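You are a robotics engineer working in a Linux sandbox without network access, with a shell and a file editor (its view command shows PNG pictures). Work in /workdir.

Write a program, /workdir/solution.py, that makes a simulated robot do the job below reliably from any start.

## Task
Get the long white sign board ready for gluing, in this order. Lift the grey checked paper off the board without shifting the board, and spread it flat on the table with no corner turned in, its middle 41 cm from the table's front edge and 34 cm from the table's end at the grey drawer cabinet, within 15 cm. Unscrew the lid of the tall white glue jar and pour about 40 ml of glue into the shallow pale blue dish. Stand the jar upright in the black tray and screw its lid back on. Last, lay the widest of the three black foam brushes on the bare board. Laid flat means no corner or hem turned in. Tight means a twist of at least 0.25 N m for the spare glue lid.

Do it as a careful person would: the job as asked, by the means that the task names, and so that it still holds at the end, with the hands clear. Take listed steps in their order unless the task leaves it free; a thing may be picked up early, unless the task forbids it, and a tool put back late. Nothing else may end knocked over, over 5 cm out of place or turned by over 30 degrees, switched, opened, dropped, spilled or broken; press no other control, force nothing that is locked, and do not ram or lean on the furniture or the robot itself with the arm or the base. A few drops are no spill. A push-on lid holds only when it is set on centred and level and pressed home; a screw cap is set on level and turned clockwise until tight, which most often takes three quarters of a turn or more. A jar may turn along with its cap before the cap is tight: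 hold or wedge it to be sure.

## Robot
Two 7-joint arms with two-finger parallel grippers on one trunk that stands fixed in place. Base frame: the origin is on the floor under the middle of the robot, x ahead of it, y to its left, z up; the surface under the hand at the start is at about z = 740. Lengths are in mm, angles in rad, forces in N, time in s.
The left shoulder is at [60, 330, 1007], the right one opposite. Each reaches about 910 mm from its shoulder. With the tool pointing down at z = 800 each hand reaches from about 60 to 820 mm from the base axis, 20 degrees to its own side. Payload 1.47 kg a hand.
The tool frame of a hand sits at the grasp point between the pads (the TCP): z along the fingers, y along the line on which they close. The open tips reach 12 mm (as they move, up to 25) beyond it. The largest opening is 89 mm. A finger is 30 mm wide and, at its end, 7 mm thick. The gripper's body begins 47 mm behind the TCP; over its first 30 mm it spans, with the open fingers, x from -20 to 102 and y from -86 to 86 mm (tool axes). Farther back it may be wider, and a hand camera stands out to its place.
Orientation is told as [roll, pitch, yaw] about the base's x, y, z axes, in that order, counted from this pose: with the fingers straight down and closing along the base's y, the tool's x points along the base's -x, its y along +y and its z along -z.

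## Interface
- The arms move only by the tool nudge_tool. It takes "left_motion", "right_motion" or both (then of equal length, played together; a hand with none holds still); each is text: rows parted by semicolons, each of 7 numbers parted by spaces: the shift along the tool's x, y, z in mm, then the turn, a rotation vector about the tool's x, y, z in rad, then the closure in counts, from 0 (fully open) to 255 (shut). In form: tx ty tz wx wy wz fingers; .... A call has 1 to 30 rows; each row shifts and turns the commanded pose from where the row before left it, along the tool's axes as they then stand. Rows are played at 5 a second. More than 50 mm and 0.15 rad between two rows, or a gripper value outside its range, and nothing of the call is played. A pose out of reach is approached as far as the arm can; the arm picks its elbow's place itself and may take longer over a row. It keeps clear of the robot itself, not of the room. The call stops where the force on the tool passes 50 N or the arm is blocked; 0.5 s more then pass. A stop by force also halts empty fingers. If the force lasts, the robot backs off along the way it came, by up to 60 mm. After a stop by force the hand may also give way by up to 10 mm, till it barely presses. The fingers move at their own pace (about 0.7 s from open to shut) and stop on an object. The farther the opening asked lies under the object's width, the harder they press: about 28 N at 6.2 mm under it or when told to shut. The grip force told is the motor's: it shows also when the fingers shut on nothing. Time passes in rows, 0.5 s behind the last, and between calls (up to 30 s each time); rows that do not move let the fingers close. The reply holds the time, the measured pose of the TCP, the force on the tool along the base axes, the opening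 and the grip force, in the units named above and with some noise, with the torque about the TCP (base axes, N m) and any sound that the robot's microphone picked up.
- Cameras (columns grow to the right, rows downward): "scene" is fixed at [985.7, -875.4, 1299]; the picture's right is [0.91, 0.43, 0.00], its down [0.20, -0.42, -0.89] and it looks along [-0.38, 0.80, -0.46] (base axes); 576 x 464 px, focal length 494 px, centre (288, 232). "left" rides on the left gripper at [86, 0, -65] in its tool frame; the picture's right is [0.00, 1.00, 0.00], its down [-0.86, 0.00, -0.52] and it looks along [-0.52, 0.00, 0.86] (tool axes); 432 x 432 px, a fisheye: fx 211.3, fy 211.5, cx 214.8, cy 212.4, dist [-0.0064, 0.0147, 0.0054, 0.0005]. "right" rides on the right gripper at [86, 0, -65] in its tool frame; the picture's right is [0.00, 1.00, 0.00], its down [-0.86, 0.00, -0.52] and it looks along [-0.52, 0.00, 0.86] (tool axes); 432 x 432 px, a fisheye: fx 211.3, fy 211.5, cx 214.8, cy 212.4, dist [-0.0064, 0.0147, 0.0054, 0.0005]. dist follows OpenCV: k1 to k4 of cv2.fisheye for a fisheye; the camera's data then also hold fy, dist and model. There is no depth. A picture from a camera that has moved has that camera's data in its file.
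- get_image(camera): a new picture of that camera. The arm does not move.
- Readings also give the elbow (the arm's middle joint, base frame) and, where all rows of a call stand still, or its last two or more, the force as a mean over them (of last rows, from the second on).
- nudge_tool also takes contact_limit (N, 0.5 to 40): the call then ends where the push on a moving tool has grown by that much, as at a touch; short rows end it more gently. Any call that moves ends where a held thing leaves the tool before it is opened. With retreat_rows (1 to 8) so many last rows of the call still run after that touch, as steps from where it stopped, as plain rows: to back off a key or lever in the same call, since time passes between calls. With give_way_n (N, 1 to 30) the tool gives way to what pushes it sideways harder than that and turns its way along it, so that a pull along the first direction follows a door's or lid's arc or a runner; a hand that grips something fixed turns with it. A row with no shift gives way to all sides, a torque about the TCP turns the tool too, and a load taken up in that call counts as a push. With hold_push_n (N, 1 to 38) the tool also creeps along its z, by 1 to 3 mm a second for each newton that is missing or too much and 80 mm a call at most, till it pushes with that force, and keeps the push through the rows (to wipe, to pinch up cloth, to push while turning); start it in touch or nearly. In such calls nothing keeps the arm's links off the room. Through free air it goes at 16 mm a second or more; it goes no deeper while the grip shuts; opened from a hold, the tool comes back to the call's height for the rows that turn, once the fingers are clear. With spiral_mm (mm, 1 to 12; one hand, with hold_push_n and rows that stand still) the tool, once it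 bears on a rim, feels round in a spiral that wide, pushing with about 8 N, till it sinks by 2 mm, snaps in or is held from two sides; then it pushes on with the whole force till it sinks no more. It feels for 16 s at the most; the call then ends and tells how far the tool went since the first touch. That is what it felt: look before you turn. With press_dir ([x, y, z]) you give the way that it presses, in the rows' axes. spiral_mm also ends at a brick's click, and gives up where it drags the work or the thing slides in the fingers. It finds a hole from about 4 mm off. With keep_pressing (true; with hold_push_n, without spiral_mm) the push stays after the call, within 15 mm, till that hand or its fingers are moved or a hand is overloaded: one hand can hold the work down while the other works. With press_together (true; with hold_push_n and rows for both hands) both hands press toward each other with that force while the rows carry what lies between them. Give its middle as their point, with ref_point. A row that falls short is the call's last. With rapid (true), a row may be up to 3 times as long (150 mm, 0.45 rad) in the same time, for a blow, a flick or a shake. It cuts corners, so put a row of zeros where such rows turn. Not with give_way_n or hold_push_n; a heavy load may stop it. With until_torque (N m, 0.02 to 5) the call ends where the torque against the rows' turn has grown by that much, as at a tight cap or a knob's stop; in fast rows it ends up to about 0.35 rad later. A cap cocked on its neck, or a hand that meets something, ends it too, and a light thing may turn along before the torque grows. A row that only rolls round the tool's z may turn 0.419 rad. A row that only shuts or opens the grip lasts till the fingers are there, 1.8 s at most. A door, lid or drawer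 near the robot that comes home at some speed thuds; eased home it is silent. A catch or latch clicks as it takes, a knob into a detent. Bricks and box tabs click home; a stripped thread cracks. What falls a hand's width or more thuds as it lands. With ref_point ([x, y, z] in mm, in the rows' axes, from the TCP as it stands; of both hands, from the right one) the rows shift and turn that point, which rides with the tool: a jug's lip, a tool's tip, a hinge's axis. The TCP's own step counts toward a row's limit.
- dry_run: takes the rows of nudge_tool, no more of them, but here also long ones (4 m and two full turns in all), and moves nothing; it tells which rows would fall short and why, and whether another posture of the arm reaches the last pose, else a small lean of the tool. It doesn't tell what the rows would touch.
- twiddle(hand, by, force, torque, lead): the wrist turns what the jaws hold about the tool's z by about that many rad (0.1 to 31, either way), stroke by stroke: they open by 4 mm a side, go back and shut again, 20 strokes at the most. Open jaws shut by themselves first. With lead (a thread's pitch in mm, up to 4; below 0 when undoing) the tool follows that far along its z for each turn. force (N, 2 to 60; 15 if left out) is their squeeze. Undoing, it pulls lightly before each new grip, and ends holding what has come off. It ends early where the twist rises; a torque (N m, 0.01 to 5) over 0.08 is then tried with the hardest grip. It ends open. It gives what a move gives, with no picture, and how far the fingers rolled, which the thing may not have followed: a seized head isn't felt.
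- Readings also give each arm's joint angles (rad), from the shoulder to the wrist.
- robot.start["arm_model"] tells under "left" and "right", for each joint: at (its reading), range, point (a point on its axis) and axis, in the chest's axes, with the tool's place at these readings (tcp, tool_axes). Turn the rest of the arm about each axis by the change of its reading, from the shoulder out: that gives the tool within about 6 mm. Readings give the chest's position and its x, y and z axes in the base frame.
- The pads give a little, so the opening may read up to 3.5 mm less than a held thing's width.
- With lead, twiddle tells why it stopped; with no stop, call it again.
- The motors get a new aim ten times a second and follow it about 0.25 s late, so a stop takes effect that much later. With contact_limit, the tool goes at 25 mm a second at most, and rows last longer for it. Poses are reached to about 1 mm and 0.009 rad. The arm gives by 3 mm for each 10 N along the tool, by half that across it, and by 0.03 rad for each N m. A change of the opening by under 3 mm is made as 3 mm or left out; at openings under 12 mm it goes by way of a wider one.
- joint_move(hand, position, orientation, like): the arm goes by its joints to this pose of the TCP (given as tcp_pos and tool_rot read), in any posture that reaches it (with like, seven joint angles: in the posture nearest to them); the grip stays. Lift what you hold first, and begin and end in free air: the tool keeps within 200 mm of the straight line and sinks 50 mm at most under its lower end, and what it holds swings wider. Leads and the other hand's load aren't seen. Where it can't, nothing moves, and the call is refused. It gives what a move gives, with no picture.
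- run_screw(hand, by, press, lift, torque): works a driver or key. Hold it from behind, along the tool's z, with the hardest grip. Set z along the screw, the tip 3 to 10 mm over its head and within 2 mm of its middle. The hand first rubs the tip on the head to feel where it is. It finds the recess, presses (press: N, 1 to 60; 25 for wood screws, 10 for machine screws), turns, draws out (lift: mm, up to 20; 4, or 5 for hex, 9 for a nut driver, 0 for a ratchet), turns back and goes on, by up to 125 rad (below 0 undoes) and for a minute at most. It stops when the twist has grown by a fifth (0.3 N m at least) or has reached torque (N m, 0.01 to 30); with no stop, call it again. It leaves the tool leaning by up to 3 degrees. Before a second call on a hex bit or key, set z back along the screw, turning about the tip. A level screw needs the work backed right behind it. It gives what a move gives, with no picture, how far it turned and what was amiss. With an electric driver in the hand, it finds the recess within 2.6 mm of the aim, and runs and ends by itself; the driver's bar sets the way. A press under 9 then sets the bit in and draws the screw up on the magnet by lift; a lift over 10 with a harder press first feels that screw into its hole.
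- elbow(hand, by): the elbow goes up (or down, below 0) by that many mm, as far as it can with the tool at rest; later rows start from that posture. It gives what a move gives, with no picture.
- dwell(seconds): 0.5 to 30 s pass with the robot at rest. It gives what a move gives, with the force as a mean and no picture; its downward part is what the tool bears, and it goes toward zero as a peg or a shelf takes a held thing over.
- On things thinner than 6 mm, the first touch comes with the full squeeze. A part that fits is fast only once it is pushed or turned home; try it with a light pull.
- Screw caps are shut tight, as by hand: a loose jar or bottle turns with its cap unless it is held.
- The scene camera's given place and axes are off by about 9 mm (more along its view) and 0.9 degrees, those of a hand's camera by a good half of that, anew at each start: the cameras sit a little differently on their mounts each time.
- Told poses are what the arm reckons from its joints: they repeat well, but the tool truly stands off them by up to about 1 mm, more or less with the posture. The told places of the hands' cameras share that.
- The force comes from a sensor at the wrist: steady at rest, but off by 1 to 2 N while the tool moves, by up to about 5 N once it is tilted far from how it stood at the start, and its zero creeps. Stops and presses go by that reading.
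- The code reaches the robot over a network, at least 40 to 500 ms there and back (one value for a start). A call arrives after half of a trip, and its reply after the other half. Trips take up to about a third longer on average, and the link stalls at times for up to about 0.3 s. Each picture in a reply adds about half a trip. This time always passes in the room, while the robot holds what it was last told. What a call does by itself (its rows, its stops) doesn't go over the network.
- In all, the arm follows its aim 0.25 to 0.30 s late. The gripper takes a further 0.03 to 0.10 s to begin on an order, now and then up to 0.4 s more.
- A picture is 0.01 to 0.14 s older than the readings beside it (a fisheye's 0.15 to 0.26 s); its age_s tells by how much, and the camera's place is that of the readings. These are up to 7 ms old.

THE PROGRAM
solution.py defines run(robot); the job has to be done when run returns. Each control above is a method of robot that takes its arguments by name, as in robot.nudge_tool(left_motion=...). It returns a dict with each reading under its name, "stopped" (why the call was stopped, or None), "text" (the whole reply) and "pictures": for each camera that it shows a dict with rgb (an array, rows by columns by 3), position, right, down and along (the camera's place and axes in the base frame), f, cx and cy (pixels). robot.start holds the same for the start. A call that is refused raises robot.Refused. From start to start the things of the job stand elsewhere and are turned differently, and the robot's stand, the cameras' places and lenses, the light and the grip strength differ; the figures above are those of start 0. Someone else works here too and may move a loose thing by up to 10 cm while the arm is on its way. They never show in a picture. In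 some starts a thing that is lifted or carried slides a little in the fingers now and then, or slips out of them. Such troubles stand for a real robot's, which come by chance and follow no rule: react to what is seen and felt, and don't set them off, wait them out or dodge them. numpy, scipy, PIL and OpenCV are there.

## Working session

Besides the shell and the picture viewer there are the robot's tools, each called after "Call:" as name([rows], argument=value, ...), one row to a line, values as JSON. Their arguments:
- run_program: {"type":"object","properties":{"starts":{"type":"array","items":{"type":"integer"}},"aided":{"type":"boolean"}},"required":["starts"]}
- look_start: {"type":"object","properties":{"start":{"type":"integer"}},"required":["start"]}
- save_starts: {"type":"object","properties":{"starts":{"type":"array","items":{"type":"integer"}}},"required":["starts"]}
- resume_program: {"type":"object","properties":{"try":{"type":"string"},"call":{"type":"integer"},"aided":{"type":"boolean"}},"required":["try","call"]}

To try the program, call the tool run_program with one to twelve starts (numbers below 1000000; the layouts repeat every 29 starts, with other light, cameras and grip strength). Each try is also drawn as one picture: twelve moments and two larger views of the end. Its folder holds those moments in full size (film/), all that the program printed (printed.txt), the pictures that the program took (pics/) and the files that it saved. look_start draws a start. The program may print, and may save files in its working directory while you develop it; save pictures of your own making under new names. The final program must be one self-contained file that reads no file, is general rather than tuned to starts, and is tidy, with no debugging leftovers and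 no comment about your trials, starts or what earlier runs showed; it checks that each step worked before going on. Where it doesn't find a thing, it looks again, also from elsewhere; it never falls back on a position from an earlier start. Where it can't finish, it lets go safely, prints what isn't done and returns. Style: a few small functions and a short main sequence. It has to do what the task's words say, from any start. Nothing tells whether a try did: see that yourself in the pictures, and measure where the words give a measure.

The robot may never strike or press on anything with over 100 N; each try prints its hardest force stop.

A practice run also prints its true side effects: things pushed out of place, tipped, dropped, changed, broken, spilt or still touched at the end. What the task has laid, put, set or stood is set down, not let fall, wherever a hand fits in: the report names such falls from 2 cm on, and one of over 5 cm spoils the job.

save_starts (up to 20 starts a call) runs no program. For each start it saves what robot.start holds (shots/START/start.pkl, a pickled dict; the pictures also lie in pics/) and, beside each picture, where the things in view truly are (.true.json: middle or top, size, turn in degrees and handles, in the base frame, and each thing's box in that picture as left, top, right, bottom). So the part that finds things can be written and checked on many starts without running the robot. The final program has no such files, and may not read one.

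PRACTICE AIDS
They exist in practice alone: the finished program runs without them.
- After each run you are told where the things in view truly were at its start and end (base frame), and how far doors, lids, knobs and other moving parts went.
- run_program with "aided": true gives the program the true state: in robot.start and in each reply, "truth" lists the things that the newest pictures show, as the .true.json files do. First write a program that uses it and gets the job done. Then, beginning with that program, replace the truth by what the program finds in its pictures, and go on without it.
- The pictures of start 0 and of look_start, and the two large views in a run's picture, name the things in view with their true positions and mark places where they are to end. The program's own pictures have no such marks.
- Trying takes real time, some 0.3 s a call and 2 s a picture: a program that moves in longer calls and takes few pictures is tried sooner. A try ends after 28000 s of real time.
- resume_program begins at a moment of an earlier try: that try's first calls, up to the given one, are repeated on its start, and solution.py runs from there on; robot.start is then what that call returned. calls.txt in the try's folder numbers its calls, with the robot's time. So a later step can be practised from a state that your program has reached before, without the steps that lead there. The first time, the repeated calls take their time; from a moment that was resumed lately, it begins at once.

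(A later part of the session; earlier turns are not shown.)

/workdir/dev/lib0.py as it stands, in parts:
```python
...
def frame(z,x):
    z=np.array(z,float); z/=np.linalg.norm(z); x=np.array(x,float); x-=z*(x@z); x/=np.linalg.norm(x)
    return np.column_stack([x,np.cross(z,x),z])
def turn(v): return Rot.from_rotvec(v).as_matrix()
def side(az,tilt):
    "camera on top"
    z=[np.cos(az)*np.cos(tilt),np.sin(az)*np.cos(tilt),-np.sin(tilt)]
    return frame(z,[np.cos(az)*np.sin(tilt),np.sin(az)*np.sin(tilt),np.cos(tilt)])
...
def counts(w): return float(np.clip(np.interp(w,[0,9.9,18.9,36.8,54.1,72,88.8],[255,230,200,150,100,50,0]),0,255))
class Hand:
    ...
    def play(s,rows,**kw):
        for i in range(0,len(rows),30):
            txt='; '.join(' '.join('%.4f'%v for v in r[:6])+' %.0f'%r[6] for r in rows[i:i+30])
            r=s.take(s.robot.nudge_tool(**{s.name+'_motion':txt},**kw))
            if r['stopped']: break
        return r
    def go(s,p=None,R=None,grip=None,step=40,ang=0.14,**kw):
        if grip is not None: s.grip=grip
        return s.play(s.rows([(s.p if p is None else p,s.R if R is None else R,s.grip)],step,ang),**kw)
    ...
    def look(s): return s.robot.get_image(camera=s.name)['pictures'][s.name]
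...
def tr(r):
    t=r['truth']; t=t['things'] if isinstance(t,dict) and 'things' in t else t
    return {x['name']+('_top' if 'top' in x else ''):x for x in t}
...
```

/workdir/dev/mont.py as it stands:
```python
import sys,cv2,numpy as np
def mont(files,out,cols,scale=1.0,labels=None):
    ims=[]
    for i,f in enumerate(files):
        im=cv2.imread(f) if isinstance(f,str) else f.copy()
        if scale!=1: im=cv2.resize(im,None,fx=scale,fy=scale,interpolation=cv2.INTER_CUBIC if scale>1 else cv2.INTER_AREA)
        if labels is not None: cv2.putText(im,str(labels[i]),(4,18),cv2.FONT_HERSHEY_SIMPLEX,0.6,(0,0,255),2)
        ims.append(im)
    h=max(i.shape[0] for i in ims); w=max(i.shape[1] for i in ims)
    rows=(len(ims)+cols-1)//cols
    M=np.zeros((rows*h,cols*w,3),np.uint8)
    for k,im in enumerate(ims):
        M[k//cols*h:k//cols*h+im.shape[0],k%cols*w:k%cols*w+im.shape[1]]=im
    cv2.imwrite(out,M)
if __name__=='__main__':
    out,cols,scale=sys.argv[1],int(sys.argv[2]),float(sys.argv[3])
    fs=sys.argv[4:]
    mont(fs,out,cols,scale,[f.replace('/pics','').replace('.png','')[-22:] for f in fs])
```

View /workdir/v/a.png

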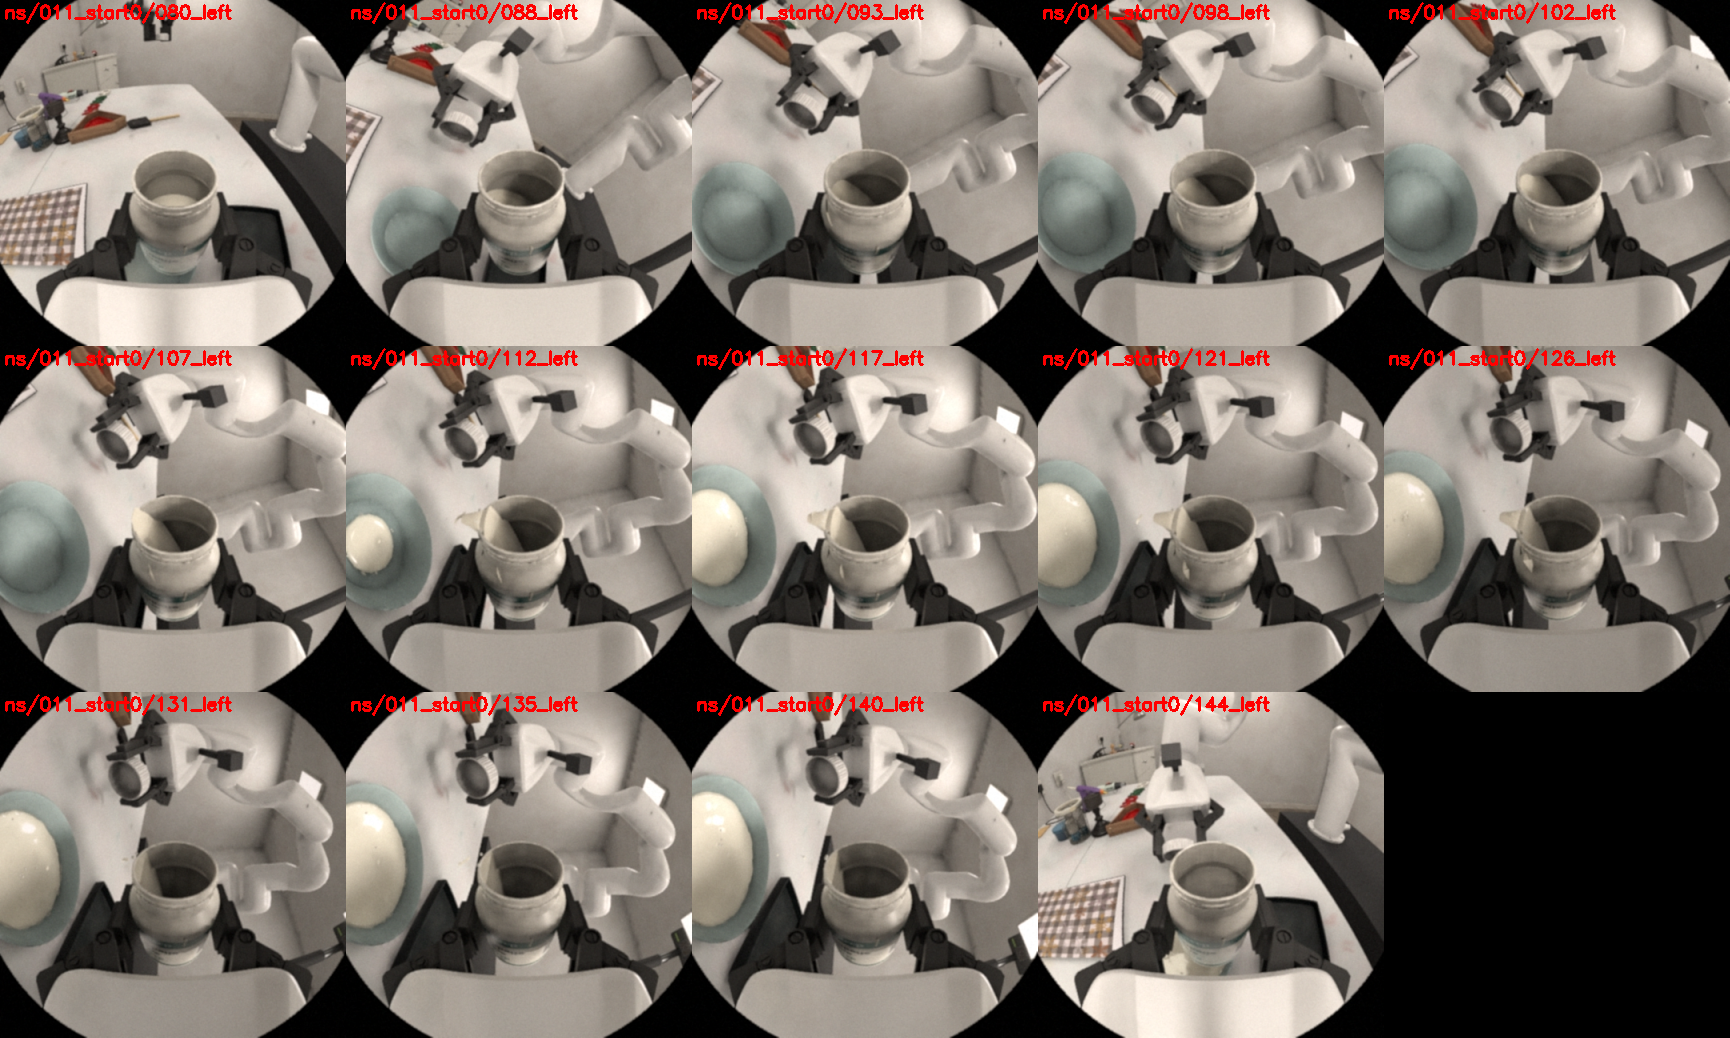

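View /workdir/v/b.png

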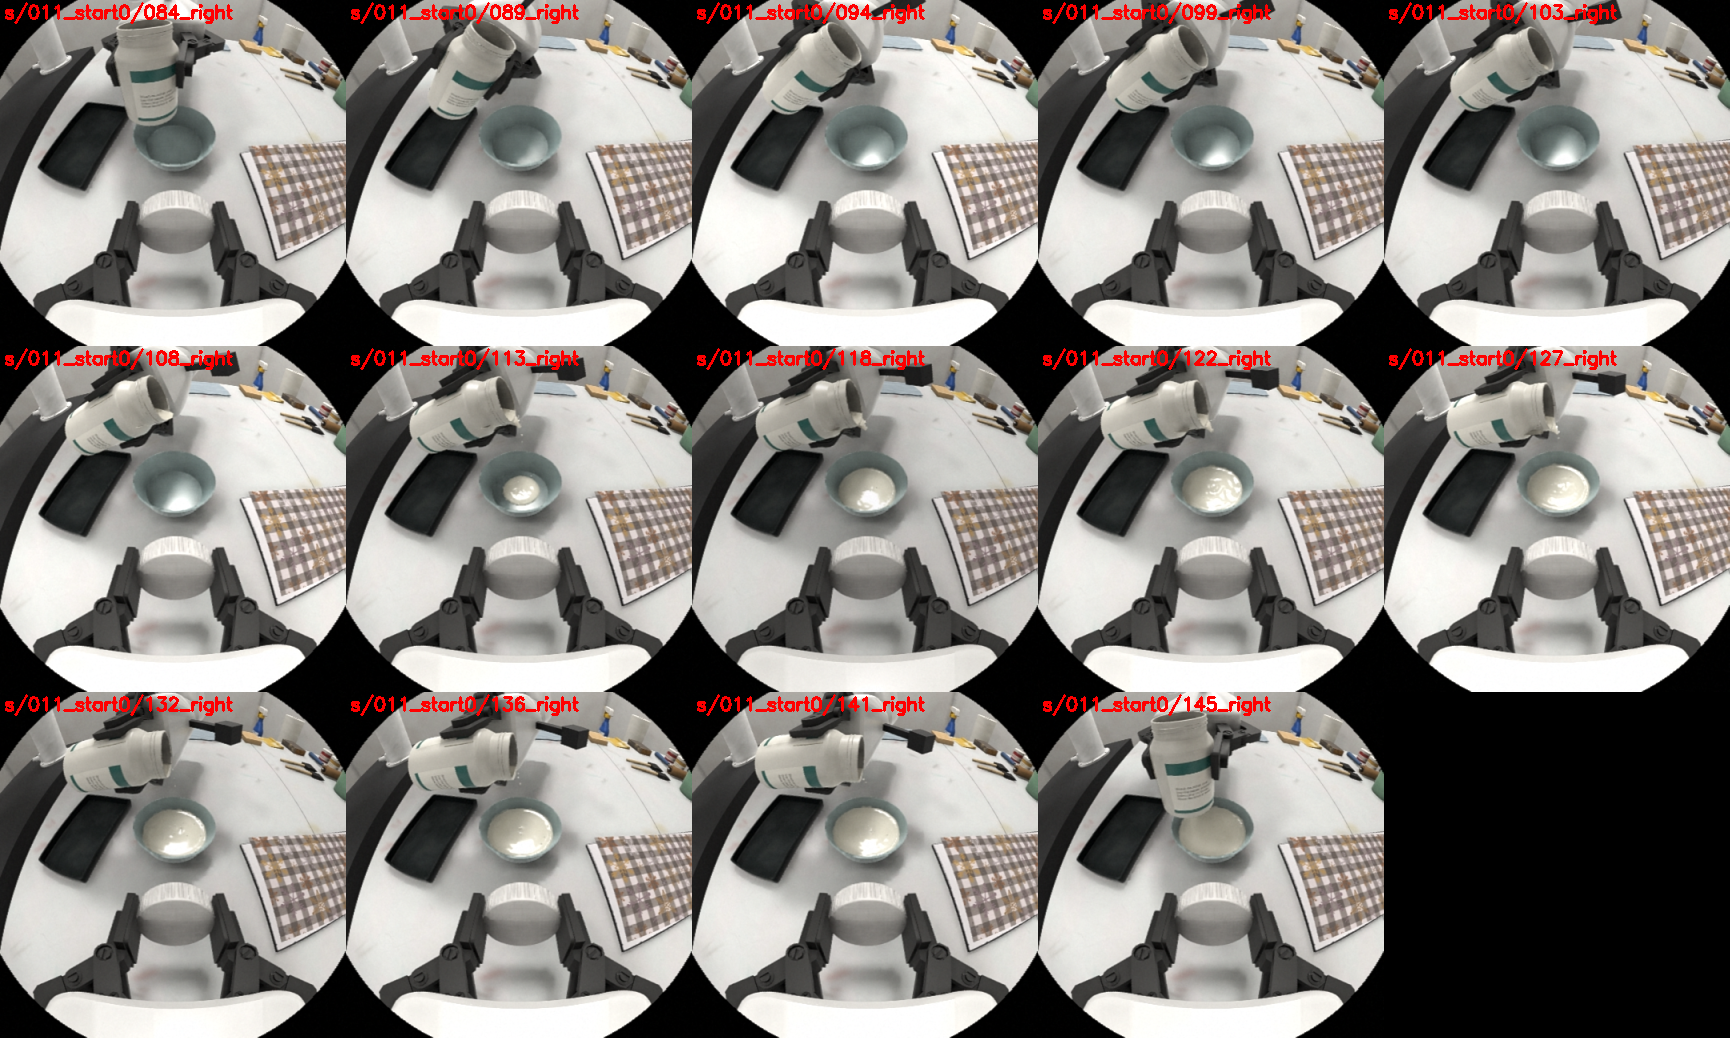

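```bash
cd /workdir/dev; cat > e7.py <<'E'
def st(r):
    T=tr(r); return [(k[11:],T[k]['centre'],T[k].get('yaw'),T[k].get('tilt')) for k in ('spare glue jar','spare glue lid') if k in T]
def say(H,tag): print(tag,H.p,'F',H.F,'M',H.M,H.width,H.last['stopped'] and H.last['stopped'][:70],st(H.last),[ (k,v) for k,v in H.last.items() if 'sound' in k or 'heard' in k])
def run(robot):
    L,H=Hand(robot,'left'),Hand(robot,'right'); L.grip=255; H.grip=255
    T=tr(robot.start); P=np.array(T['black drip tray_top']['top'])
    az=-1.9; tilt=0.175; d=np.array([np.cos(az),np.sin(az),0])
    H.go([400,-300,950],frame([0,0,-1],d))
    G=np.array([P[0],P[1],0])-10*d
    L.go(G+[0,0,858],side(az,tilt),step=15); L.go(G+[0,0,808],step=10); L.say()
    L.go(G+[0,0,790],contact_limit=2,step=3); say(L,'down'); L.look()
    RH=frame([0,0,-1],d)@turn([0,0,-0.6])
    H.go([P[0],P[1],950],RH); H.go([P[0],P[1],875]); H.go([P[0],P[1],875]); H.say(); L.look(); H.look()
    H.go([P[0],P[1],845],contact_limit=3,step=3); say(H,'on'); L.look()
    op=counts(64)
    for k in range(8):
        H.play([[0,0,0.15,0,0,0.3,255]]*4,until_torque=0.4); say(H,'turn')
        if H.last['stopped']: print(H.last['text']); break
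        H.play([[0,0,0,0,0,0,op]]); H.play([[0,0,0,0,0,-0.3,op]]*4); H.play([[0,0,0,0,0,0,255]]); 
    L.look()
    for k in range(4):
        H.play([[0,0,0,0,0,0.04,255]]); say(H,'more')
E
cat lib0.py e7.py > ../solution.py; tail -3 ../runs/011_start0/calls.txt
```

```text
114 173.7 s dwell
115 174.0 s get_image
116 174.5 s get_image
```

Call:
resume_program(try="011_start0", call=114, aided=true)

```text
start 0: the program crashed; ended at 174 s after 0 calls; force stops 0; side effects: spare glue jar is still touched; spare glue jar/cap is still touched; picture: runs/012_start0/film.png
truly, at the start (base frame, mm): long gingham paper middle [736.0, -119.0, 745.0], its own corners [[588.0, -60.0, 745.0], [605.0, -209.0, 745.0], [884.0, -177.0, 745.0], [867.0, -28.0, 745.0]], 100% lying open; left of the table top [635.0, 170.0, 740.0], turned -90.0 degrees; spare glue jar middle [439.0, -299.0, 788.0], turned 153.0 degrees; glue dish middle [480.0, -60.0, 757.0], turned -90.0 degrees; black drip tray top [342.0, -46.0, 743.0], turned -18.0 degrees; wide foam brush middle [422.0, -481.0, 746.0], turned 18.0 degrees; long sign board middle [822.0, -104.0, 742.0], turned -80.0 degrees; spare glue lid middle [439.0, -299.0, 832.0], turned 153.0 degrees; black drip tray middle [342.0, -48.0, 748.0], turned -18.0 degrees; wide foam brush head middle [497.0, -457.0, 747.0]; house-shaped wooden box middle [643.0, -439.0, 758.0], turned -130.0 degrees; red house plaque middle [639.0, -443.0, 749.0], turned -130.0 degrees; black candle holder middle [737.0, -430.0, 799.0], turned -90.0 degrees; masking tape roll middle [818.0, -412.0, 849.0], turned -55.0 degrees; blue rag middle [589.0, 416.0, 743.0], its own corners [[507.0, 486.0, 743.0], [519.0, 339.0, 743.0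], [665.0, 347.0, 746.0], [654.0, 494.0, 743.0]], 100% lying open
truly, at the end (base frame, mm): long gingham paper middle [736.0, -119.0, 745.0], its own corners [[588.0, -60.0, 745.0], [605.0, -209.0, 745.0], [884.0, -177.0, 745.0], [867.0, -28.0, 745.0]], 100% lying open; left of the table top [635.0, 170.0, 740.0], turned -90.0 degrees; spare glue jar middle [454.0, -52.0, 850.0], turned 134.0 degrees; glue dish middle [480.0, -60.0, 757.0], turned -90.0 degrees; black drip tray top [342.0, -46.0, 743.0], turned -18.0 degrees; wide foam brush middle [422.0, -481.0, 746.0], turned 18.0 degrees; long sign board middle [822.0, -104.0, 742.0], turned -80.0 degrees; spare glue lid middle [480.0, -183.0, 815.0], turned -10.0 degrees; black drip tray middle [342.0, -48.0, 748.0], turned -18.0 degrees; wide foam brush head middle [497.0, -457.0, 747.0]; house-shaped wooden box middle [643.0, -439.0, 758.0], turned -130.0 degrees; red house plaque middle [639.0, -443.0, 749.0], turned -130.0 degrees; black candle holder middle [737.0, -430.0, 799.0], turned -90.0 degrees; short foam dauber head middle [817.0, -392.0, 793.0]; round foam dauber head middle [802.0, -422.0, 804.0]; short foam dauber middle [817.0, -392.0, 758.0], turned -90.0 degrees
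Traceback (most recent call last):
  File "solution.py", line 88, in run
    T=tr(robot.start); P=np.array(T['black drip tray_top']['top'])
                                  ~^^^^^^^^^^^^^^^^^^^^^^^
KeyError: 'black drip tray_top'
```

```bash
cd /workdir; R=$(ls -d runs/* | tail -1); grep -v "^left_\|^right_\|^chest" $R/printed.txt | cut -c1-260; python3 dev/mont.py v/a.png 5 0.9 $(ls $R/pics/*.png | tail -5) 
```

```text
Traceback (most recent call last):
  File "solution.py", line 88, in run
    T=tr(robot.start); P=np.array(T['black drip tray_top']['top'])
                                  ~^^^^^^^^^^^^^^^^^^^^^^^
KeyError: 'black drip tray_top'ls: cannot access 'runs/012_start0/pics/*.png': No such file or directory
Traceback (most recent call last):
  File "/workdir/dev/mont.py", line 18, in <module>
    mont(fs,out,cols,scale,[f.replace('/pics','').replace('.png','')[-22:] for f in fs])
    ~~~~^^^^^^^^^^^^^^^^^^^^^^^^^^^^^^^^^^^^^^^^^^^^^^^^^^^^^^^^^^^^^^^^^^^^^^^^^^^^^^^^
  File "/workdir/dev/mont.py", line 9, in mont
    h=max(i.shape[0] for i in ims); w=max(i.shape[1] for i in ims)
ValueError: max() iterable argument is empty
```

View /workdir/v/a.png

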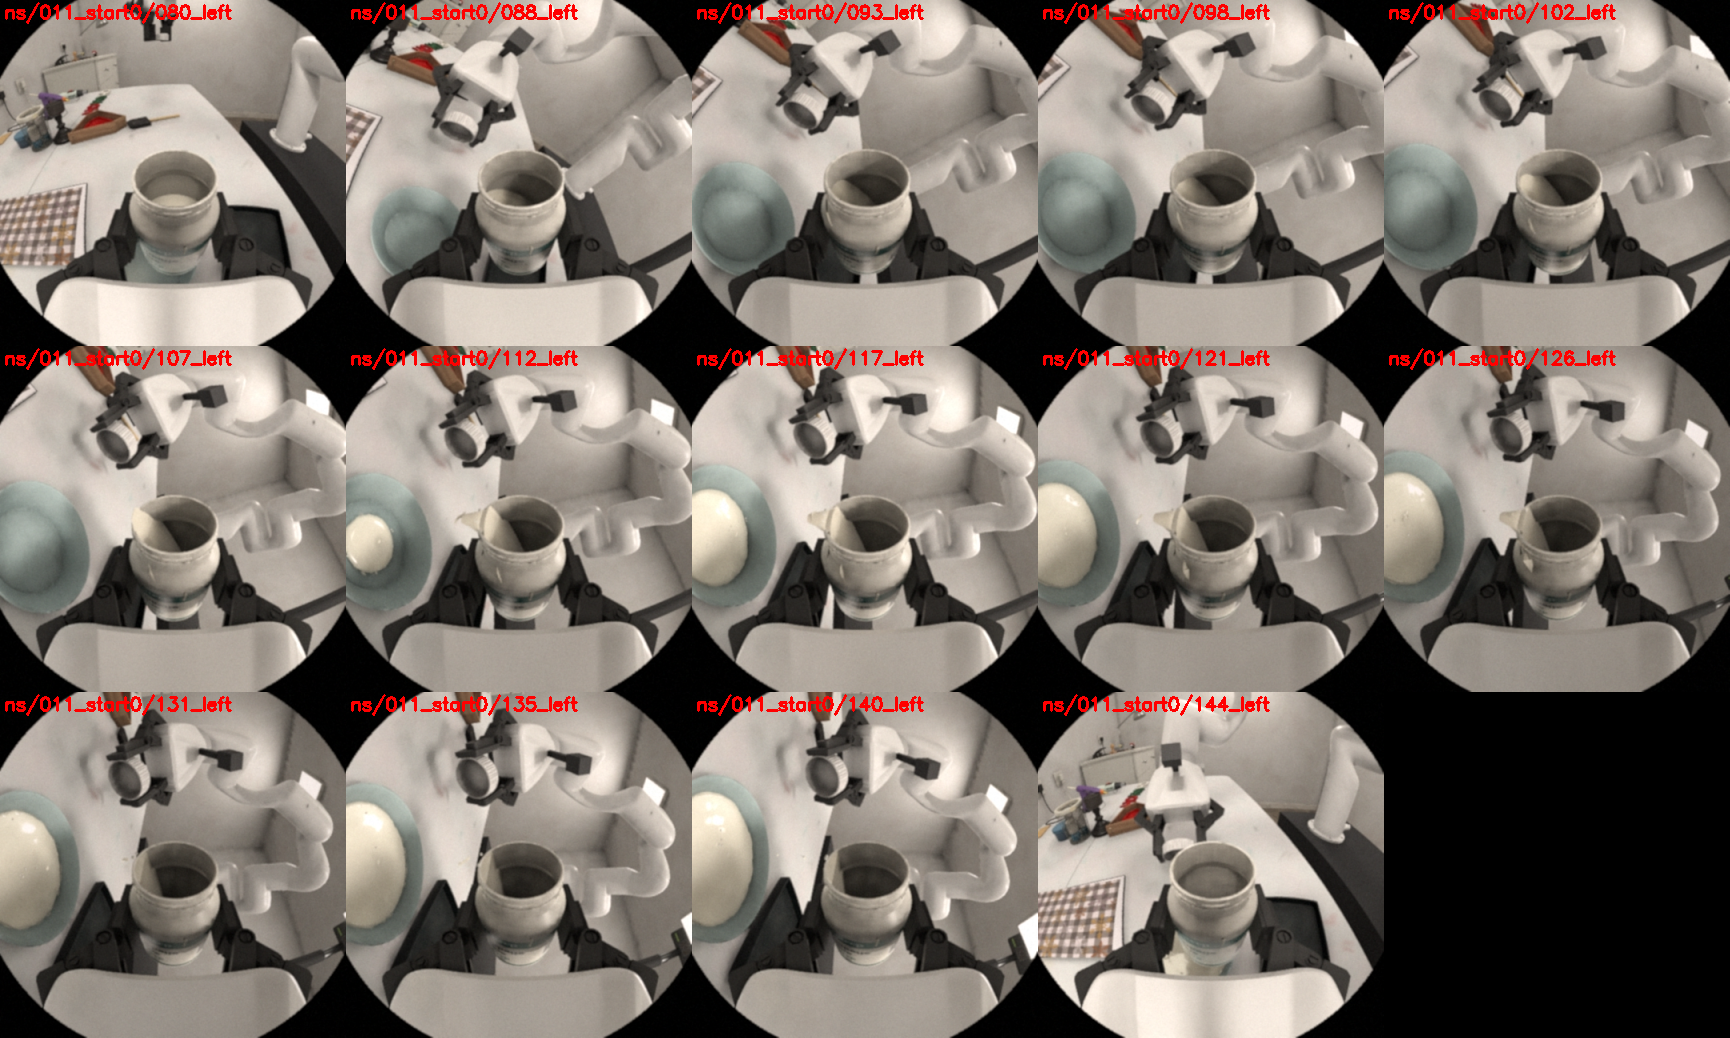

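```bash
cd /workdir/dev; sed -i "s/T=tr(robot.start); P=np.array(T\['black drip tray_top'\]\['top'\])/P=np.array([342.,-46,743])/" e7.py; cat lib0.py e7.py > ../solution.py
```

```text
(no output)
```

Call:
resume_program(try="011_start0", call=114, aided=true)

```text
start 0: the program ran to its end; ended at 256 s after 49 calls; force stops 0; side effects: spare glue jar is still touched; picture: runs/013_start0/film.png
truly, at the start (base frame, mm): long gingham paper middle [736.0, -119.0, 745.0], its own corners [[588.0, -60.0, 745.0], [605.0, -209.0, 745.0], [884.0, -177.0, 745.0], [867.0, -28.0, 745.0]], 100% lying open; left of the table top [635.0, 170.0, 740.0], turned -90.0 degrees; spare glue jar middle [439.0, -299.0, 788.0], turned 153.0 degrees; glue dish middle [480.0, -60.0, 757.0], turned -90.0 degrees; black drip tray top [342.0, -46.0, 743.0], turned -18.0 degrees; wide foam brush middle [422.0, -481.0, 746.0], turned 18.0 degrees; long sign board middle [822.0, -104.0, 742.0], turned -80.0 degrees; spare glue lid middle [439.0, -299.0, 832.0], turned 153.0 degrees; black drip tray middle [342.0, -48.0, 748.0], turned -18.0 degrees; wide foam brush head middle [497.0, -457.0, 747.0]; house-shaped wooden box middle [643.0, -439.0, 758.0], turned -130.0 degrees; red house plaque middle [639.0, -443.0, 749.0], turned -130.0 degrees; black candle holder middle [737.0, -430.0, 799.0], turned -90.0 degrees; masking tape roll middle [818.0, -412.0, 849.0], turned -55.0 degrees; blue rag middle [589.0, 416.0, 743.0], its own corners [[507.0, 486.0, 743.0], [519.0, 339.0, 743.0], [665.0, 347.0, 746.0], [654.0, 494.0, 743.0]], 100% lying open
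truly, at the end (base frame, mm): long gingham paper middle [736.0, -119.0, 745.0], its own corners [[588.0, -60.0, 745.0], [605.0, -209.0, 745.0], [884.0, -177.0, 745.0], [867.0, -28.0, 745.0]], 100% lying open; left of the table top [635.0, 170.0, 740.0], turned -90.0 degrees; spare glue jar middle [343.0, -42.0, 794.0], turned 123.0 degrees; glue dish middle [480.0, -60.0, 757.0], turned -90.0 degrees; black drip tray top [342.0, -46.0, 743.0], turned -18.0 degrees; wide foam brush middle [422.0, -481.0, 746.0], turned 18.0 degrees; long sign board middle [822.0, -104.0, 742.0], turned -80.0 degrees; black drip tray middle [342.0, -47.0, 748.0], turned -18.0 degrees; spare glue lid middle [399.0, -164.0, 747.0], turned 94.0 degrees
5 -37.  801.8] F [0.8 0.3 0.5] M [-0.06 -0.01 -0.07] 54.5 stopped in row 5 (left hand): the force on the tool changed by as much [('jar', [344.0, -42.0, 794.0], 123.0, 5), ('lid', [399.0, -164.0, 747.0], 94.0, 0)] []
 right t 189.7 p [339.5 -53.4 927.7] rpy [0.024 0.005 1.763] F [-0.1 -0.2  0.3] M [ 0.03 -0.01  0.  ] w 0.0 gf 20.3 q [-0.19  2.06  2.38  2.2  -1.53  2.49 -3.06] stop None
on [337.2 -52.5 917.3] F [-0.4  0.1 -0.3] M [-0.01 -0.05  0.  ] 0.0 None [('jar', [343.0, -42.0, 794.0], 123.0, 5), ('lid', [399.0, -164.0, 747.0], 94.0, 0)] []
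turn [337.6 -52.3 916.5] F [ 0.1 -0.3  0.3] M [0.04 0.01 0.  ] 0.0 None [('jar', [343.0, -42.0, 794.0], 123.0, 5), ('lid', [399.0, -164.0, 747.0], 94.0, 0)] []
turn [337.  -52.6 916.4] F [-0.6 -0.8 -0.1] M [ 0.1  -0.07  0.  ] 0.0 None [('jar', [343.0, -42.0, 794.0], 123.0, 5), ('lid', [399.0, -164.0, 747.0], 94.0, 0)] []
turn [336.9 -52.6 916.4] F [-0.3 -0.2  0.2] M [ 0.03 -0.03  0.  ] 0.0 None [('jar', [343.0, -42.0, 794.0], 123.0, 5), ('lid', [399.0, -164.0, 747.0], 94.0, 0)] []
turn [337.  -52.2 915.6] F [-0.3 -0.4 -0.2] M [ 0.05 -0.05  0.  ] 0.0 None [('jar', [343.0, -42.0, 794.0], 123.0, 5), ('lid', [399.0, -164.0, 747.0], 94.0, 0)] []
turn [337.6 -53.  915.7] F [-0.1 -0.6  0.1] M [ 0.08 -0.01  0.  ] 0.0 None [('jar', [343.0, -42.0, 794.0], 123.0, 5), ('lid', [399.0, -164.0, 747.0], 94.0, 0)] []
turn [337.3 -52.4 914.7] F [-0.2 -0.3  0.1] M [ 0.03 -0.03  0.  ] 0.0 None [('jar', [343.0, -42.0, 794.0], 123.0, 5), ('lid', [399.0, -164.0, 747.0], 94.0, 0)] []
turn [337.2 -52.5 914.7] F [ 0.2 -0.6  0.1] M [ 0.07  0.03 -0.02] 0.0 None [('jar', [343.0, -42.0, 794.0], 123.0, 5), ('lid', [399.0, -164.0, 747.0], 94.0, 0)] []
turn [337.1 -53.  914.3] F [-0.3 -0.1  0. ] M [ 0.01 -0.04  0.  ] 0.0 None [('jar', [343.0, -42.0, 794.0], 123.0, 5), ('lid', [399.0, -164.0, 747.0], 94.0, 0)] []
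more [337.2 -53.  914.2] F [-0.6 -0.3  0.1] M [ 0.04 -0.1   0.01] 0.0 None [('jar', [343.0, -42.0, 794.0], 123.0, 5), ('lid', [399.0, -164.0, 747.0], 94.0, 0)] []
more [336.8 -52.8 913.9] F [-0.2 -0.4  0.1] M [ 0.04 -0.04  0.  ] 0.0 None [('jar', [343.0, -42.0, 794.0], 123.0, 5), ('lid', [399.0, -164.0, 747.0], 94.0, 0)] []
more [336.9 -52.7 913.9] F [0.  0.  0.3] M [-0.01 -0.01  0.  ] 0.0 None [('jar', [343.0, -42.0, 794.0], 123.0, 5), ('lid', [399.0, -164.0, 747.0], 94.0, 0)] []
more [337.8 -52.4 914.3] F [ 0.2 -0.2  0.3] M [ 0.03  0.01 -0.01] 0.0 None [('jar', [343.0, -42.0, 794.0], 123.0, 5), ('lid', [399.0, -164.0, 747.0], 94.0, 0)] []
```

```bash
cd /workdir; R=$(ls -d runs/* | tail -1); grep -v "^left_\|^right_\|^chest" $R/printed.txt | cut -c1-260 | head -8; python3 dev/mont.py v/a.png 5 0.9 $(ls $R/pics/*.png | tail -5)
```

```text
 left t 182.2 p [345.5 -36.8 808.2] rpy [0.005 1.396 1.252] F [ 0.5  0.6 -0.7] M [-0.04  0.01 -0.05] w 54.5 gf 26.5 q [ 0.54  0.55 -0.14  2.31  1.63  1.45 -2.85] stop None
down [345.5 -37.  801.8] F [0.8 0.3 0.5] M [-0.06 -0.01 -0.07] 54.5 stopped in row 5 (left hand): the force on the tool changed by as much [('jar', [344.0, -42.0, 794.0], 123.0, 5), ('lid', [399.0, -164.0, 747.0], 94.0, 0)] []
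 right t 189.7 p [339.5 -53.4 927.7] rpy [0.024 0.005 1.763] F [-0.1 -0.2  0.3] M [ 0.03 -0.01  0.  ] w 0.0 gf 20.3 q [-0.19  2.06  2.38  2.2  -1.53  2.49 -3.06] stop None
on [337.2 -52.5 917.3] F [-0.4  0.1 -0.3] M [-0.01 -0.05  0.  ] 0.0 None [('jar', [343.0, -42.0, 794.0], 123.0, 5), ('lid', [399.0, -164.0, 747.0], 94.0, 0)] []
turn [337.6 -52.3 916.5] F [ 0.1 -0.3  0.3] M [0.04 0.01 0.  ] 0.0 None [('jar', [343.0, -42.0, 794.0], 123.0, 5), ('lid', [399.0, -164.0, 747.0], 94.0, 0)] []
turn [337.  -52.6 916.4] F [-0.6 -0.8 -0.1] M [ 0.1  -0.07  0.  ] 0.0 None [('jar', [343.0, -42.0, 794.0], 123.0, 5), ('lid', [399.0, -164.0, 747.0], 94.0, 0)] []
turn [336.9 -52.6 916.4] F [-0.3 -0.2  0.2] M [ 0.03 -0.03  0.  ] 0.0 None [('jar', [343.0, -42.0, 794.0], 123.0, 5), ('lid', [399.0, -164.0, 747.0], 94.0, 0)] []
turn [337.  -52.2 915.6] F [-0.3 -0.4 -0.2] M [ 0.05 -0.05  0.  ] 0.0 None [('jar', [343.0, -42.0, 794.0], 123.0, 5), ('lid', [399.0, -164.0, 747.0], 94.0, 0)] []
```

```bash
cd /workdir; ls; ls dev runs; cat dev/lib0.py; cat dev/geo.py
```

```text
dev
pics
runs
shots
solution.py
start0
v
dev:
e1.py
e2.py
e3.py
e4.py
e5.py
e6.py
e7.py
geo.py
k.py
lay.py
lib0.py
mont.py
o.py
summ.py

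runs:
003_start3
004_start0
005_start20
006_start0
007_start0
008_start0
009_start0
010_start0
011_start0
012_start0
013_start0
import numpy as np, cv2, time
from scipy.spatial.transform import Rotation as Rot
DOWN=np.diag([-1.,1.,-1.])
def R_of(rpy): return Rot.from_euler('xyz',rpy).as_matrix()@DOWN
def rpy_of(R): return Rot.from_matrix(R@DOWN).as_euler('xyz')
def frame(z,x):
    z=np.array(z,float); z/=np.linalg.norm(z); x=np.array(x,float); x-=z*(x@z); x/=np.linalg.norm(x)
    return np.column_stack([x,np.cross(z,x),z])
def turn(v): return Rot.from_rotvec(v).as_matrix()
def side(az,tilt):
    "camera on top"
    z=[np.cos(az)*np.cos(tilt),np.sin(az)*np.cos(tilt),-np.sin(tilt)]
    return frame(z,[np.cos(az)*np.sin(tilt),np.sin(az)*np.sin(tilt),np.cos(tilt)])
def down(yaw,lean=0.,az=0.):
    return turn(lean*np.array([np.sin(az),-np.cos(az),0]))@turn([0,0,yaw])@DOWN
def counts(w): return float(np.clip(np.interp(w,[0,9.9,18.9,36.8,54.1,72,88.8],[255,230,200,150,100,50,0]),0,255))
class Hand:
    def __init__(s,robot,name):
        s.robot=robot; s.name=name; s.take(robot.start); s.grip=counts(s.width) if robot.start[name+'_gripper_force']<3 else 255
    def take(s,r):
        n=s.name
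        if n+'_tcp_pos' in r:
            s.p=np.array(r[n+'_tcp_pos']); s.R=R_of(r[n+'_tool_rot']); s.width=r[n+'_width']; s.F=np.array(r.get(n+'_mean force',r[n+'_ft_force'])); s.M=np.array(r[n+'_moment']); s.q=np.array(r[n+'_joint angles']); s.gf=r[n+'_gripper_force']
        s.last=r
        return r
    def rows(s,poses,step=40,ang=0.14):
        p,R=s.p,s.R; out=[]
        for P,Q,g in poses:
            P=np.array(P,float); w=Rot.from_matrix(R.T@Q).as_rotvec()
            n=max(1,int(np.ceil(max(np.linalg.norm(P-p)/step,np.linalg.norm(w)/ang))))
            for k in range(n):
                Rk=R@turn(w*k/n); out.append([*(Rk.T@(P-p)/n),*(w/n),g])
            p,R=P,Q
        return out
    def play(s,rows,**kw):
        for i in range(0,len(rows),30):
            txt='; '.join(' '.join('%.4f'%v for v in r[:6])+' %.0f'%r[6] for r in rows[i:i+30])
            r=s.take(s.robot.nudge_tool(**{s.name+'_motion':txt},**kw))
            if r['stopped']: break
        return r
    def go(s,p=None,R=None,grip=None,step=40,ang=0.14,**kw):
        if grip is not None: s.grip=grip
        return s.play(s.rows([(s.p if p is None else p,s.R if R is None else R,s.grip)],step,ang),**kw)
    def jump(s,p,R,like=None):
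        kw={} if like is None else {'like':[float(v) for v in like]}
        return s.take(s.robot.joint_move(hand=s.name,position=[float(v) for v in p],orientation=[float(v) for v in rpy_of(R)],**kw))
    def look(s): return s.robot.get_image(camera=s.name)['pictures'][s.name]
    def say(s,tag=''):
        r=s.last; print(tag,s.name,'t',r.get('time_s'),'p',s.p,'rpy',np.round(rpy_of(s.R),3),'F',s.F,'M',s.M,'w',s.width,'gf',s.gf,'q',np.round(s.q,2),'stop',r['stopped'])
def tr(r):
    t=r['truth']; t=t['things'] if isinstance(t,dict) and 'things' in t else t
    return {x['name']+('_top' if 'top' in x else ''):x for x in t}
class Arm:
    def __init__(s,start,name):
        m=start['arm_model'][name]; s.name=name
        o=np.array(start['chest position']); 
        s.at=np.array(m['at']); s.lo,s.hi=np.array(m['range']).T
        s.pt=np.array(m['point'])+o; s.ax=np.array(m['axis']); s.ax/=np.linalg.norm(s.ax,axis=1)[:,None]
        s.tcp=np.array(m['tcp'])+o; s.R0=np.array(m['tool_axes']).T
        s.K=np.array([np.cross(np.eye(3),a) for a in s.ax]); s.K2=s.K@s.K
    def fk(s,q):
        "q (n,7) -> p, R, points, axes"
        q=np.atleast_2d(q); d=q-s.at; n=len(q)
        R=np.tile(np.eye(3),(n,1,1)); t=np.zeros((n,3)); pts=[]; axs=[]
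        for j in range(7):
            pts.append(R@s.pt[j]+t); axs.append(R@s.ax[j])
            Rj=np.eye(3)+np.sin(d[:,j])[:,None,None]*s.K[j]+(1-np.cos(d[:,j]))[:,None,None]*s.K2[j]
            R=R@Rj; t=pts[-1]-R@s.pt[j]
        return R@s.tcp+t,R@s.R0,np.stack(pts,1),np.stack(axs,1)
    def ik(s,p,R,q,it=60):
        q=np.array(np.atleast_2d(q),float)
        for k in range(it):
            P,Q,pts,axs=s.fk(q)
            e=np.concatenate([(p-P)/300,Rot.from_matrix(R@Q.transpose(0,2,1)).as_rotvec()],1)
            J=np.concatenate([np.cross(axs,P[:,None]-pts)/300,axs],2).transpose(0,2,1)
            dq=(J.transpose(0,2,1)@np.linalg.solve(J@J.transpose(0,2,1)+2e-3*np.eye(6),e[...,None]))[...,0]
            dq/=np.maximum(1,np.abs(dq).max(1)/0.4)[:,None]
            q=np.clip(q+dq,s.lo,s.hi)
        return q,np.linalg.norm(e,axis=1)<2e-3
    def all(s,p,R,n=60,seed=0):
        q=np.random.default_rng(seed).uniform([-1.5,-.8,-.6,.5,-3,-1.5,-3],[1.5,1.2,.6,2.7,3,2.5,3],(n,7))
        q,ok=s.ik(np.array(p,float),R,q); return q[ok]
import numpy as np, cv2, json, pickle
from scipy.spatial.transform import Rotation as Rot
DOWN=np.diag([-1.,1.,-1.])
def project(cam,P):
    P=np.asarray(P,float)-np.asarray(cam['position'])
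    x,y,z=P@np.asarray(cam['right']),P@np.asarray(cam['down']),P@np.asarray(cam['along'])
    if 'dist' in cam:
        r=np.maximum(np.hypot(x,y),1e-9); t=np.arctan2(r,z); k=cam['dist']
        s=t*(1+k[0]*t**2+k[1]*t**4+k[2]*t**6+k[3]*t**8)/r
        return np.stack([cam['cx']+cam['f']*s*x,cam['cy']+cam['fy']*s*y],-1)
    z=np.maximum(z,1e-6)
    return np.stack([cam['cx']+cam['f']*x/z,cam['cy']+cam['f']*y/z],-1)
def ortho(cam,x0,x1,y0,y1,z,res):
    # picture: up=+x, left=+y
    xs=np.arange(x1,x0,-res); ys=np.arange(y1,y0,-res)
    X,Y=np.meshgrid(xs,ys,indexing='ij')
    uv=project(cam,np.stack([X,Y,np.full_like(X,z)],-1)).astype(np.float32)
    return cv2.remap(cam['rgb'],uv[...,0],uv[...,1],cv2.INTER_LINEAR)
def loadcam(path):
    c=json.load(open(path.replace('.png','.json')))
    c={k:(np.array(v) if isinstance(v,list) else v) for k,v in c.items()}
    c['rgb']=cv2.imread(path)[...,::-1].copy(); return c
def start(s): return pickle.load(open(f'/workdir/shots/{s}/start.pkl','rb'))
def truth(s):
    T={}
    for c in ['scene','left','right']:
        for t in json.load(open(f'/workdir/shots/{s}/pics/000_{c}.true.json'))['things']:
            T[t['name']+('_top' if 'top' in t else '')]=t
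    return T
```

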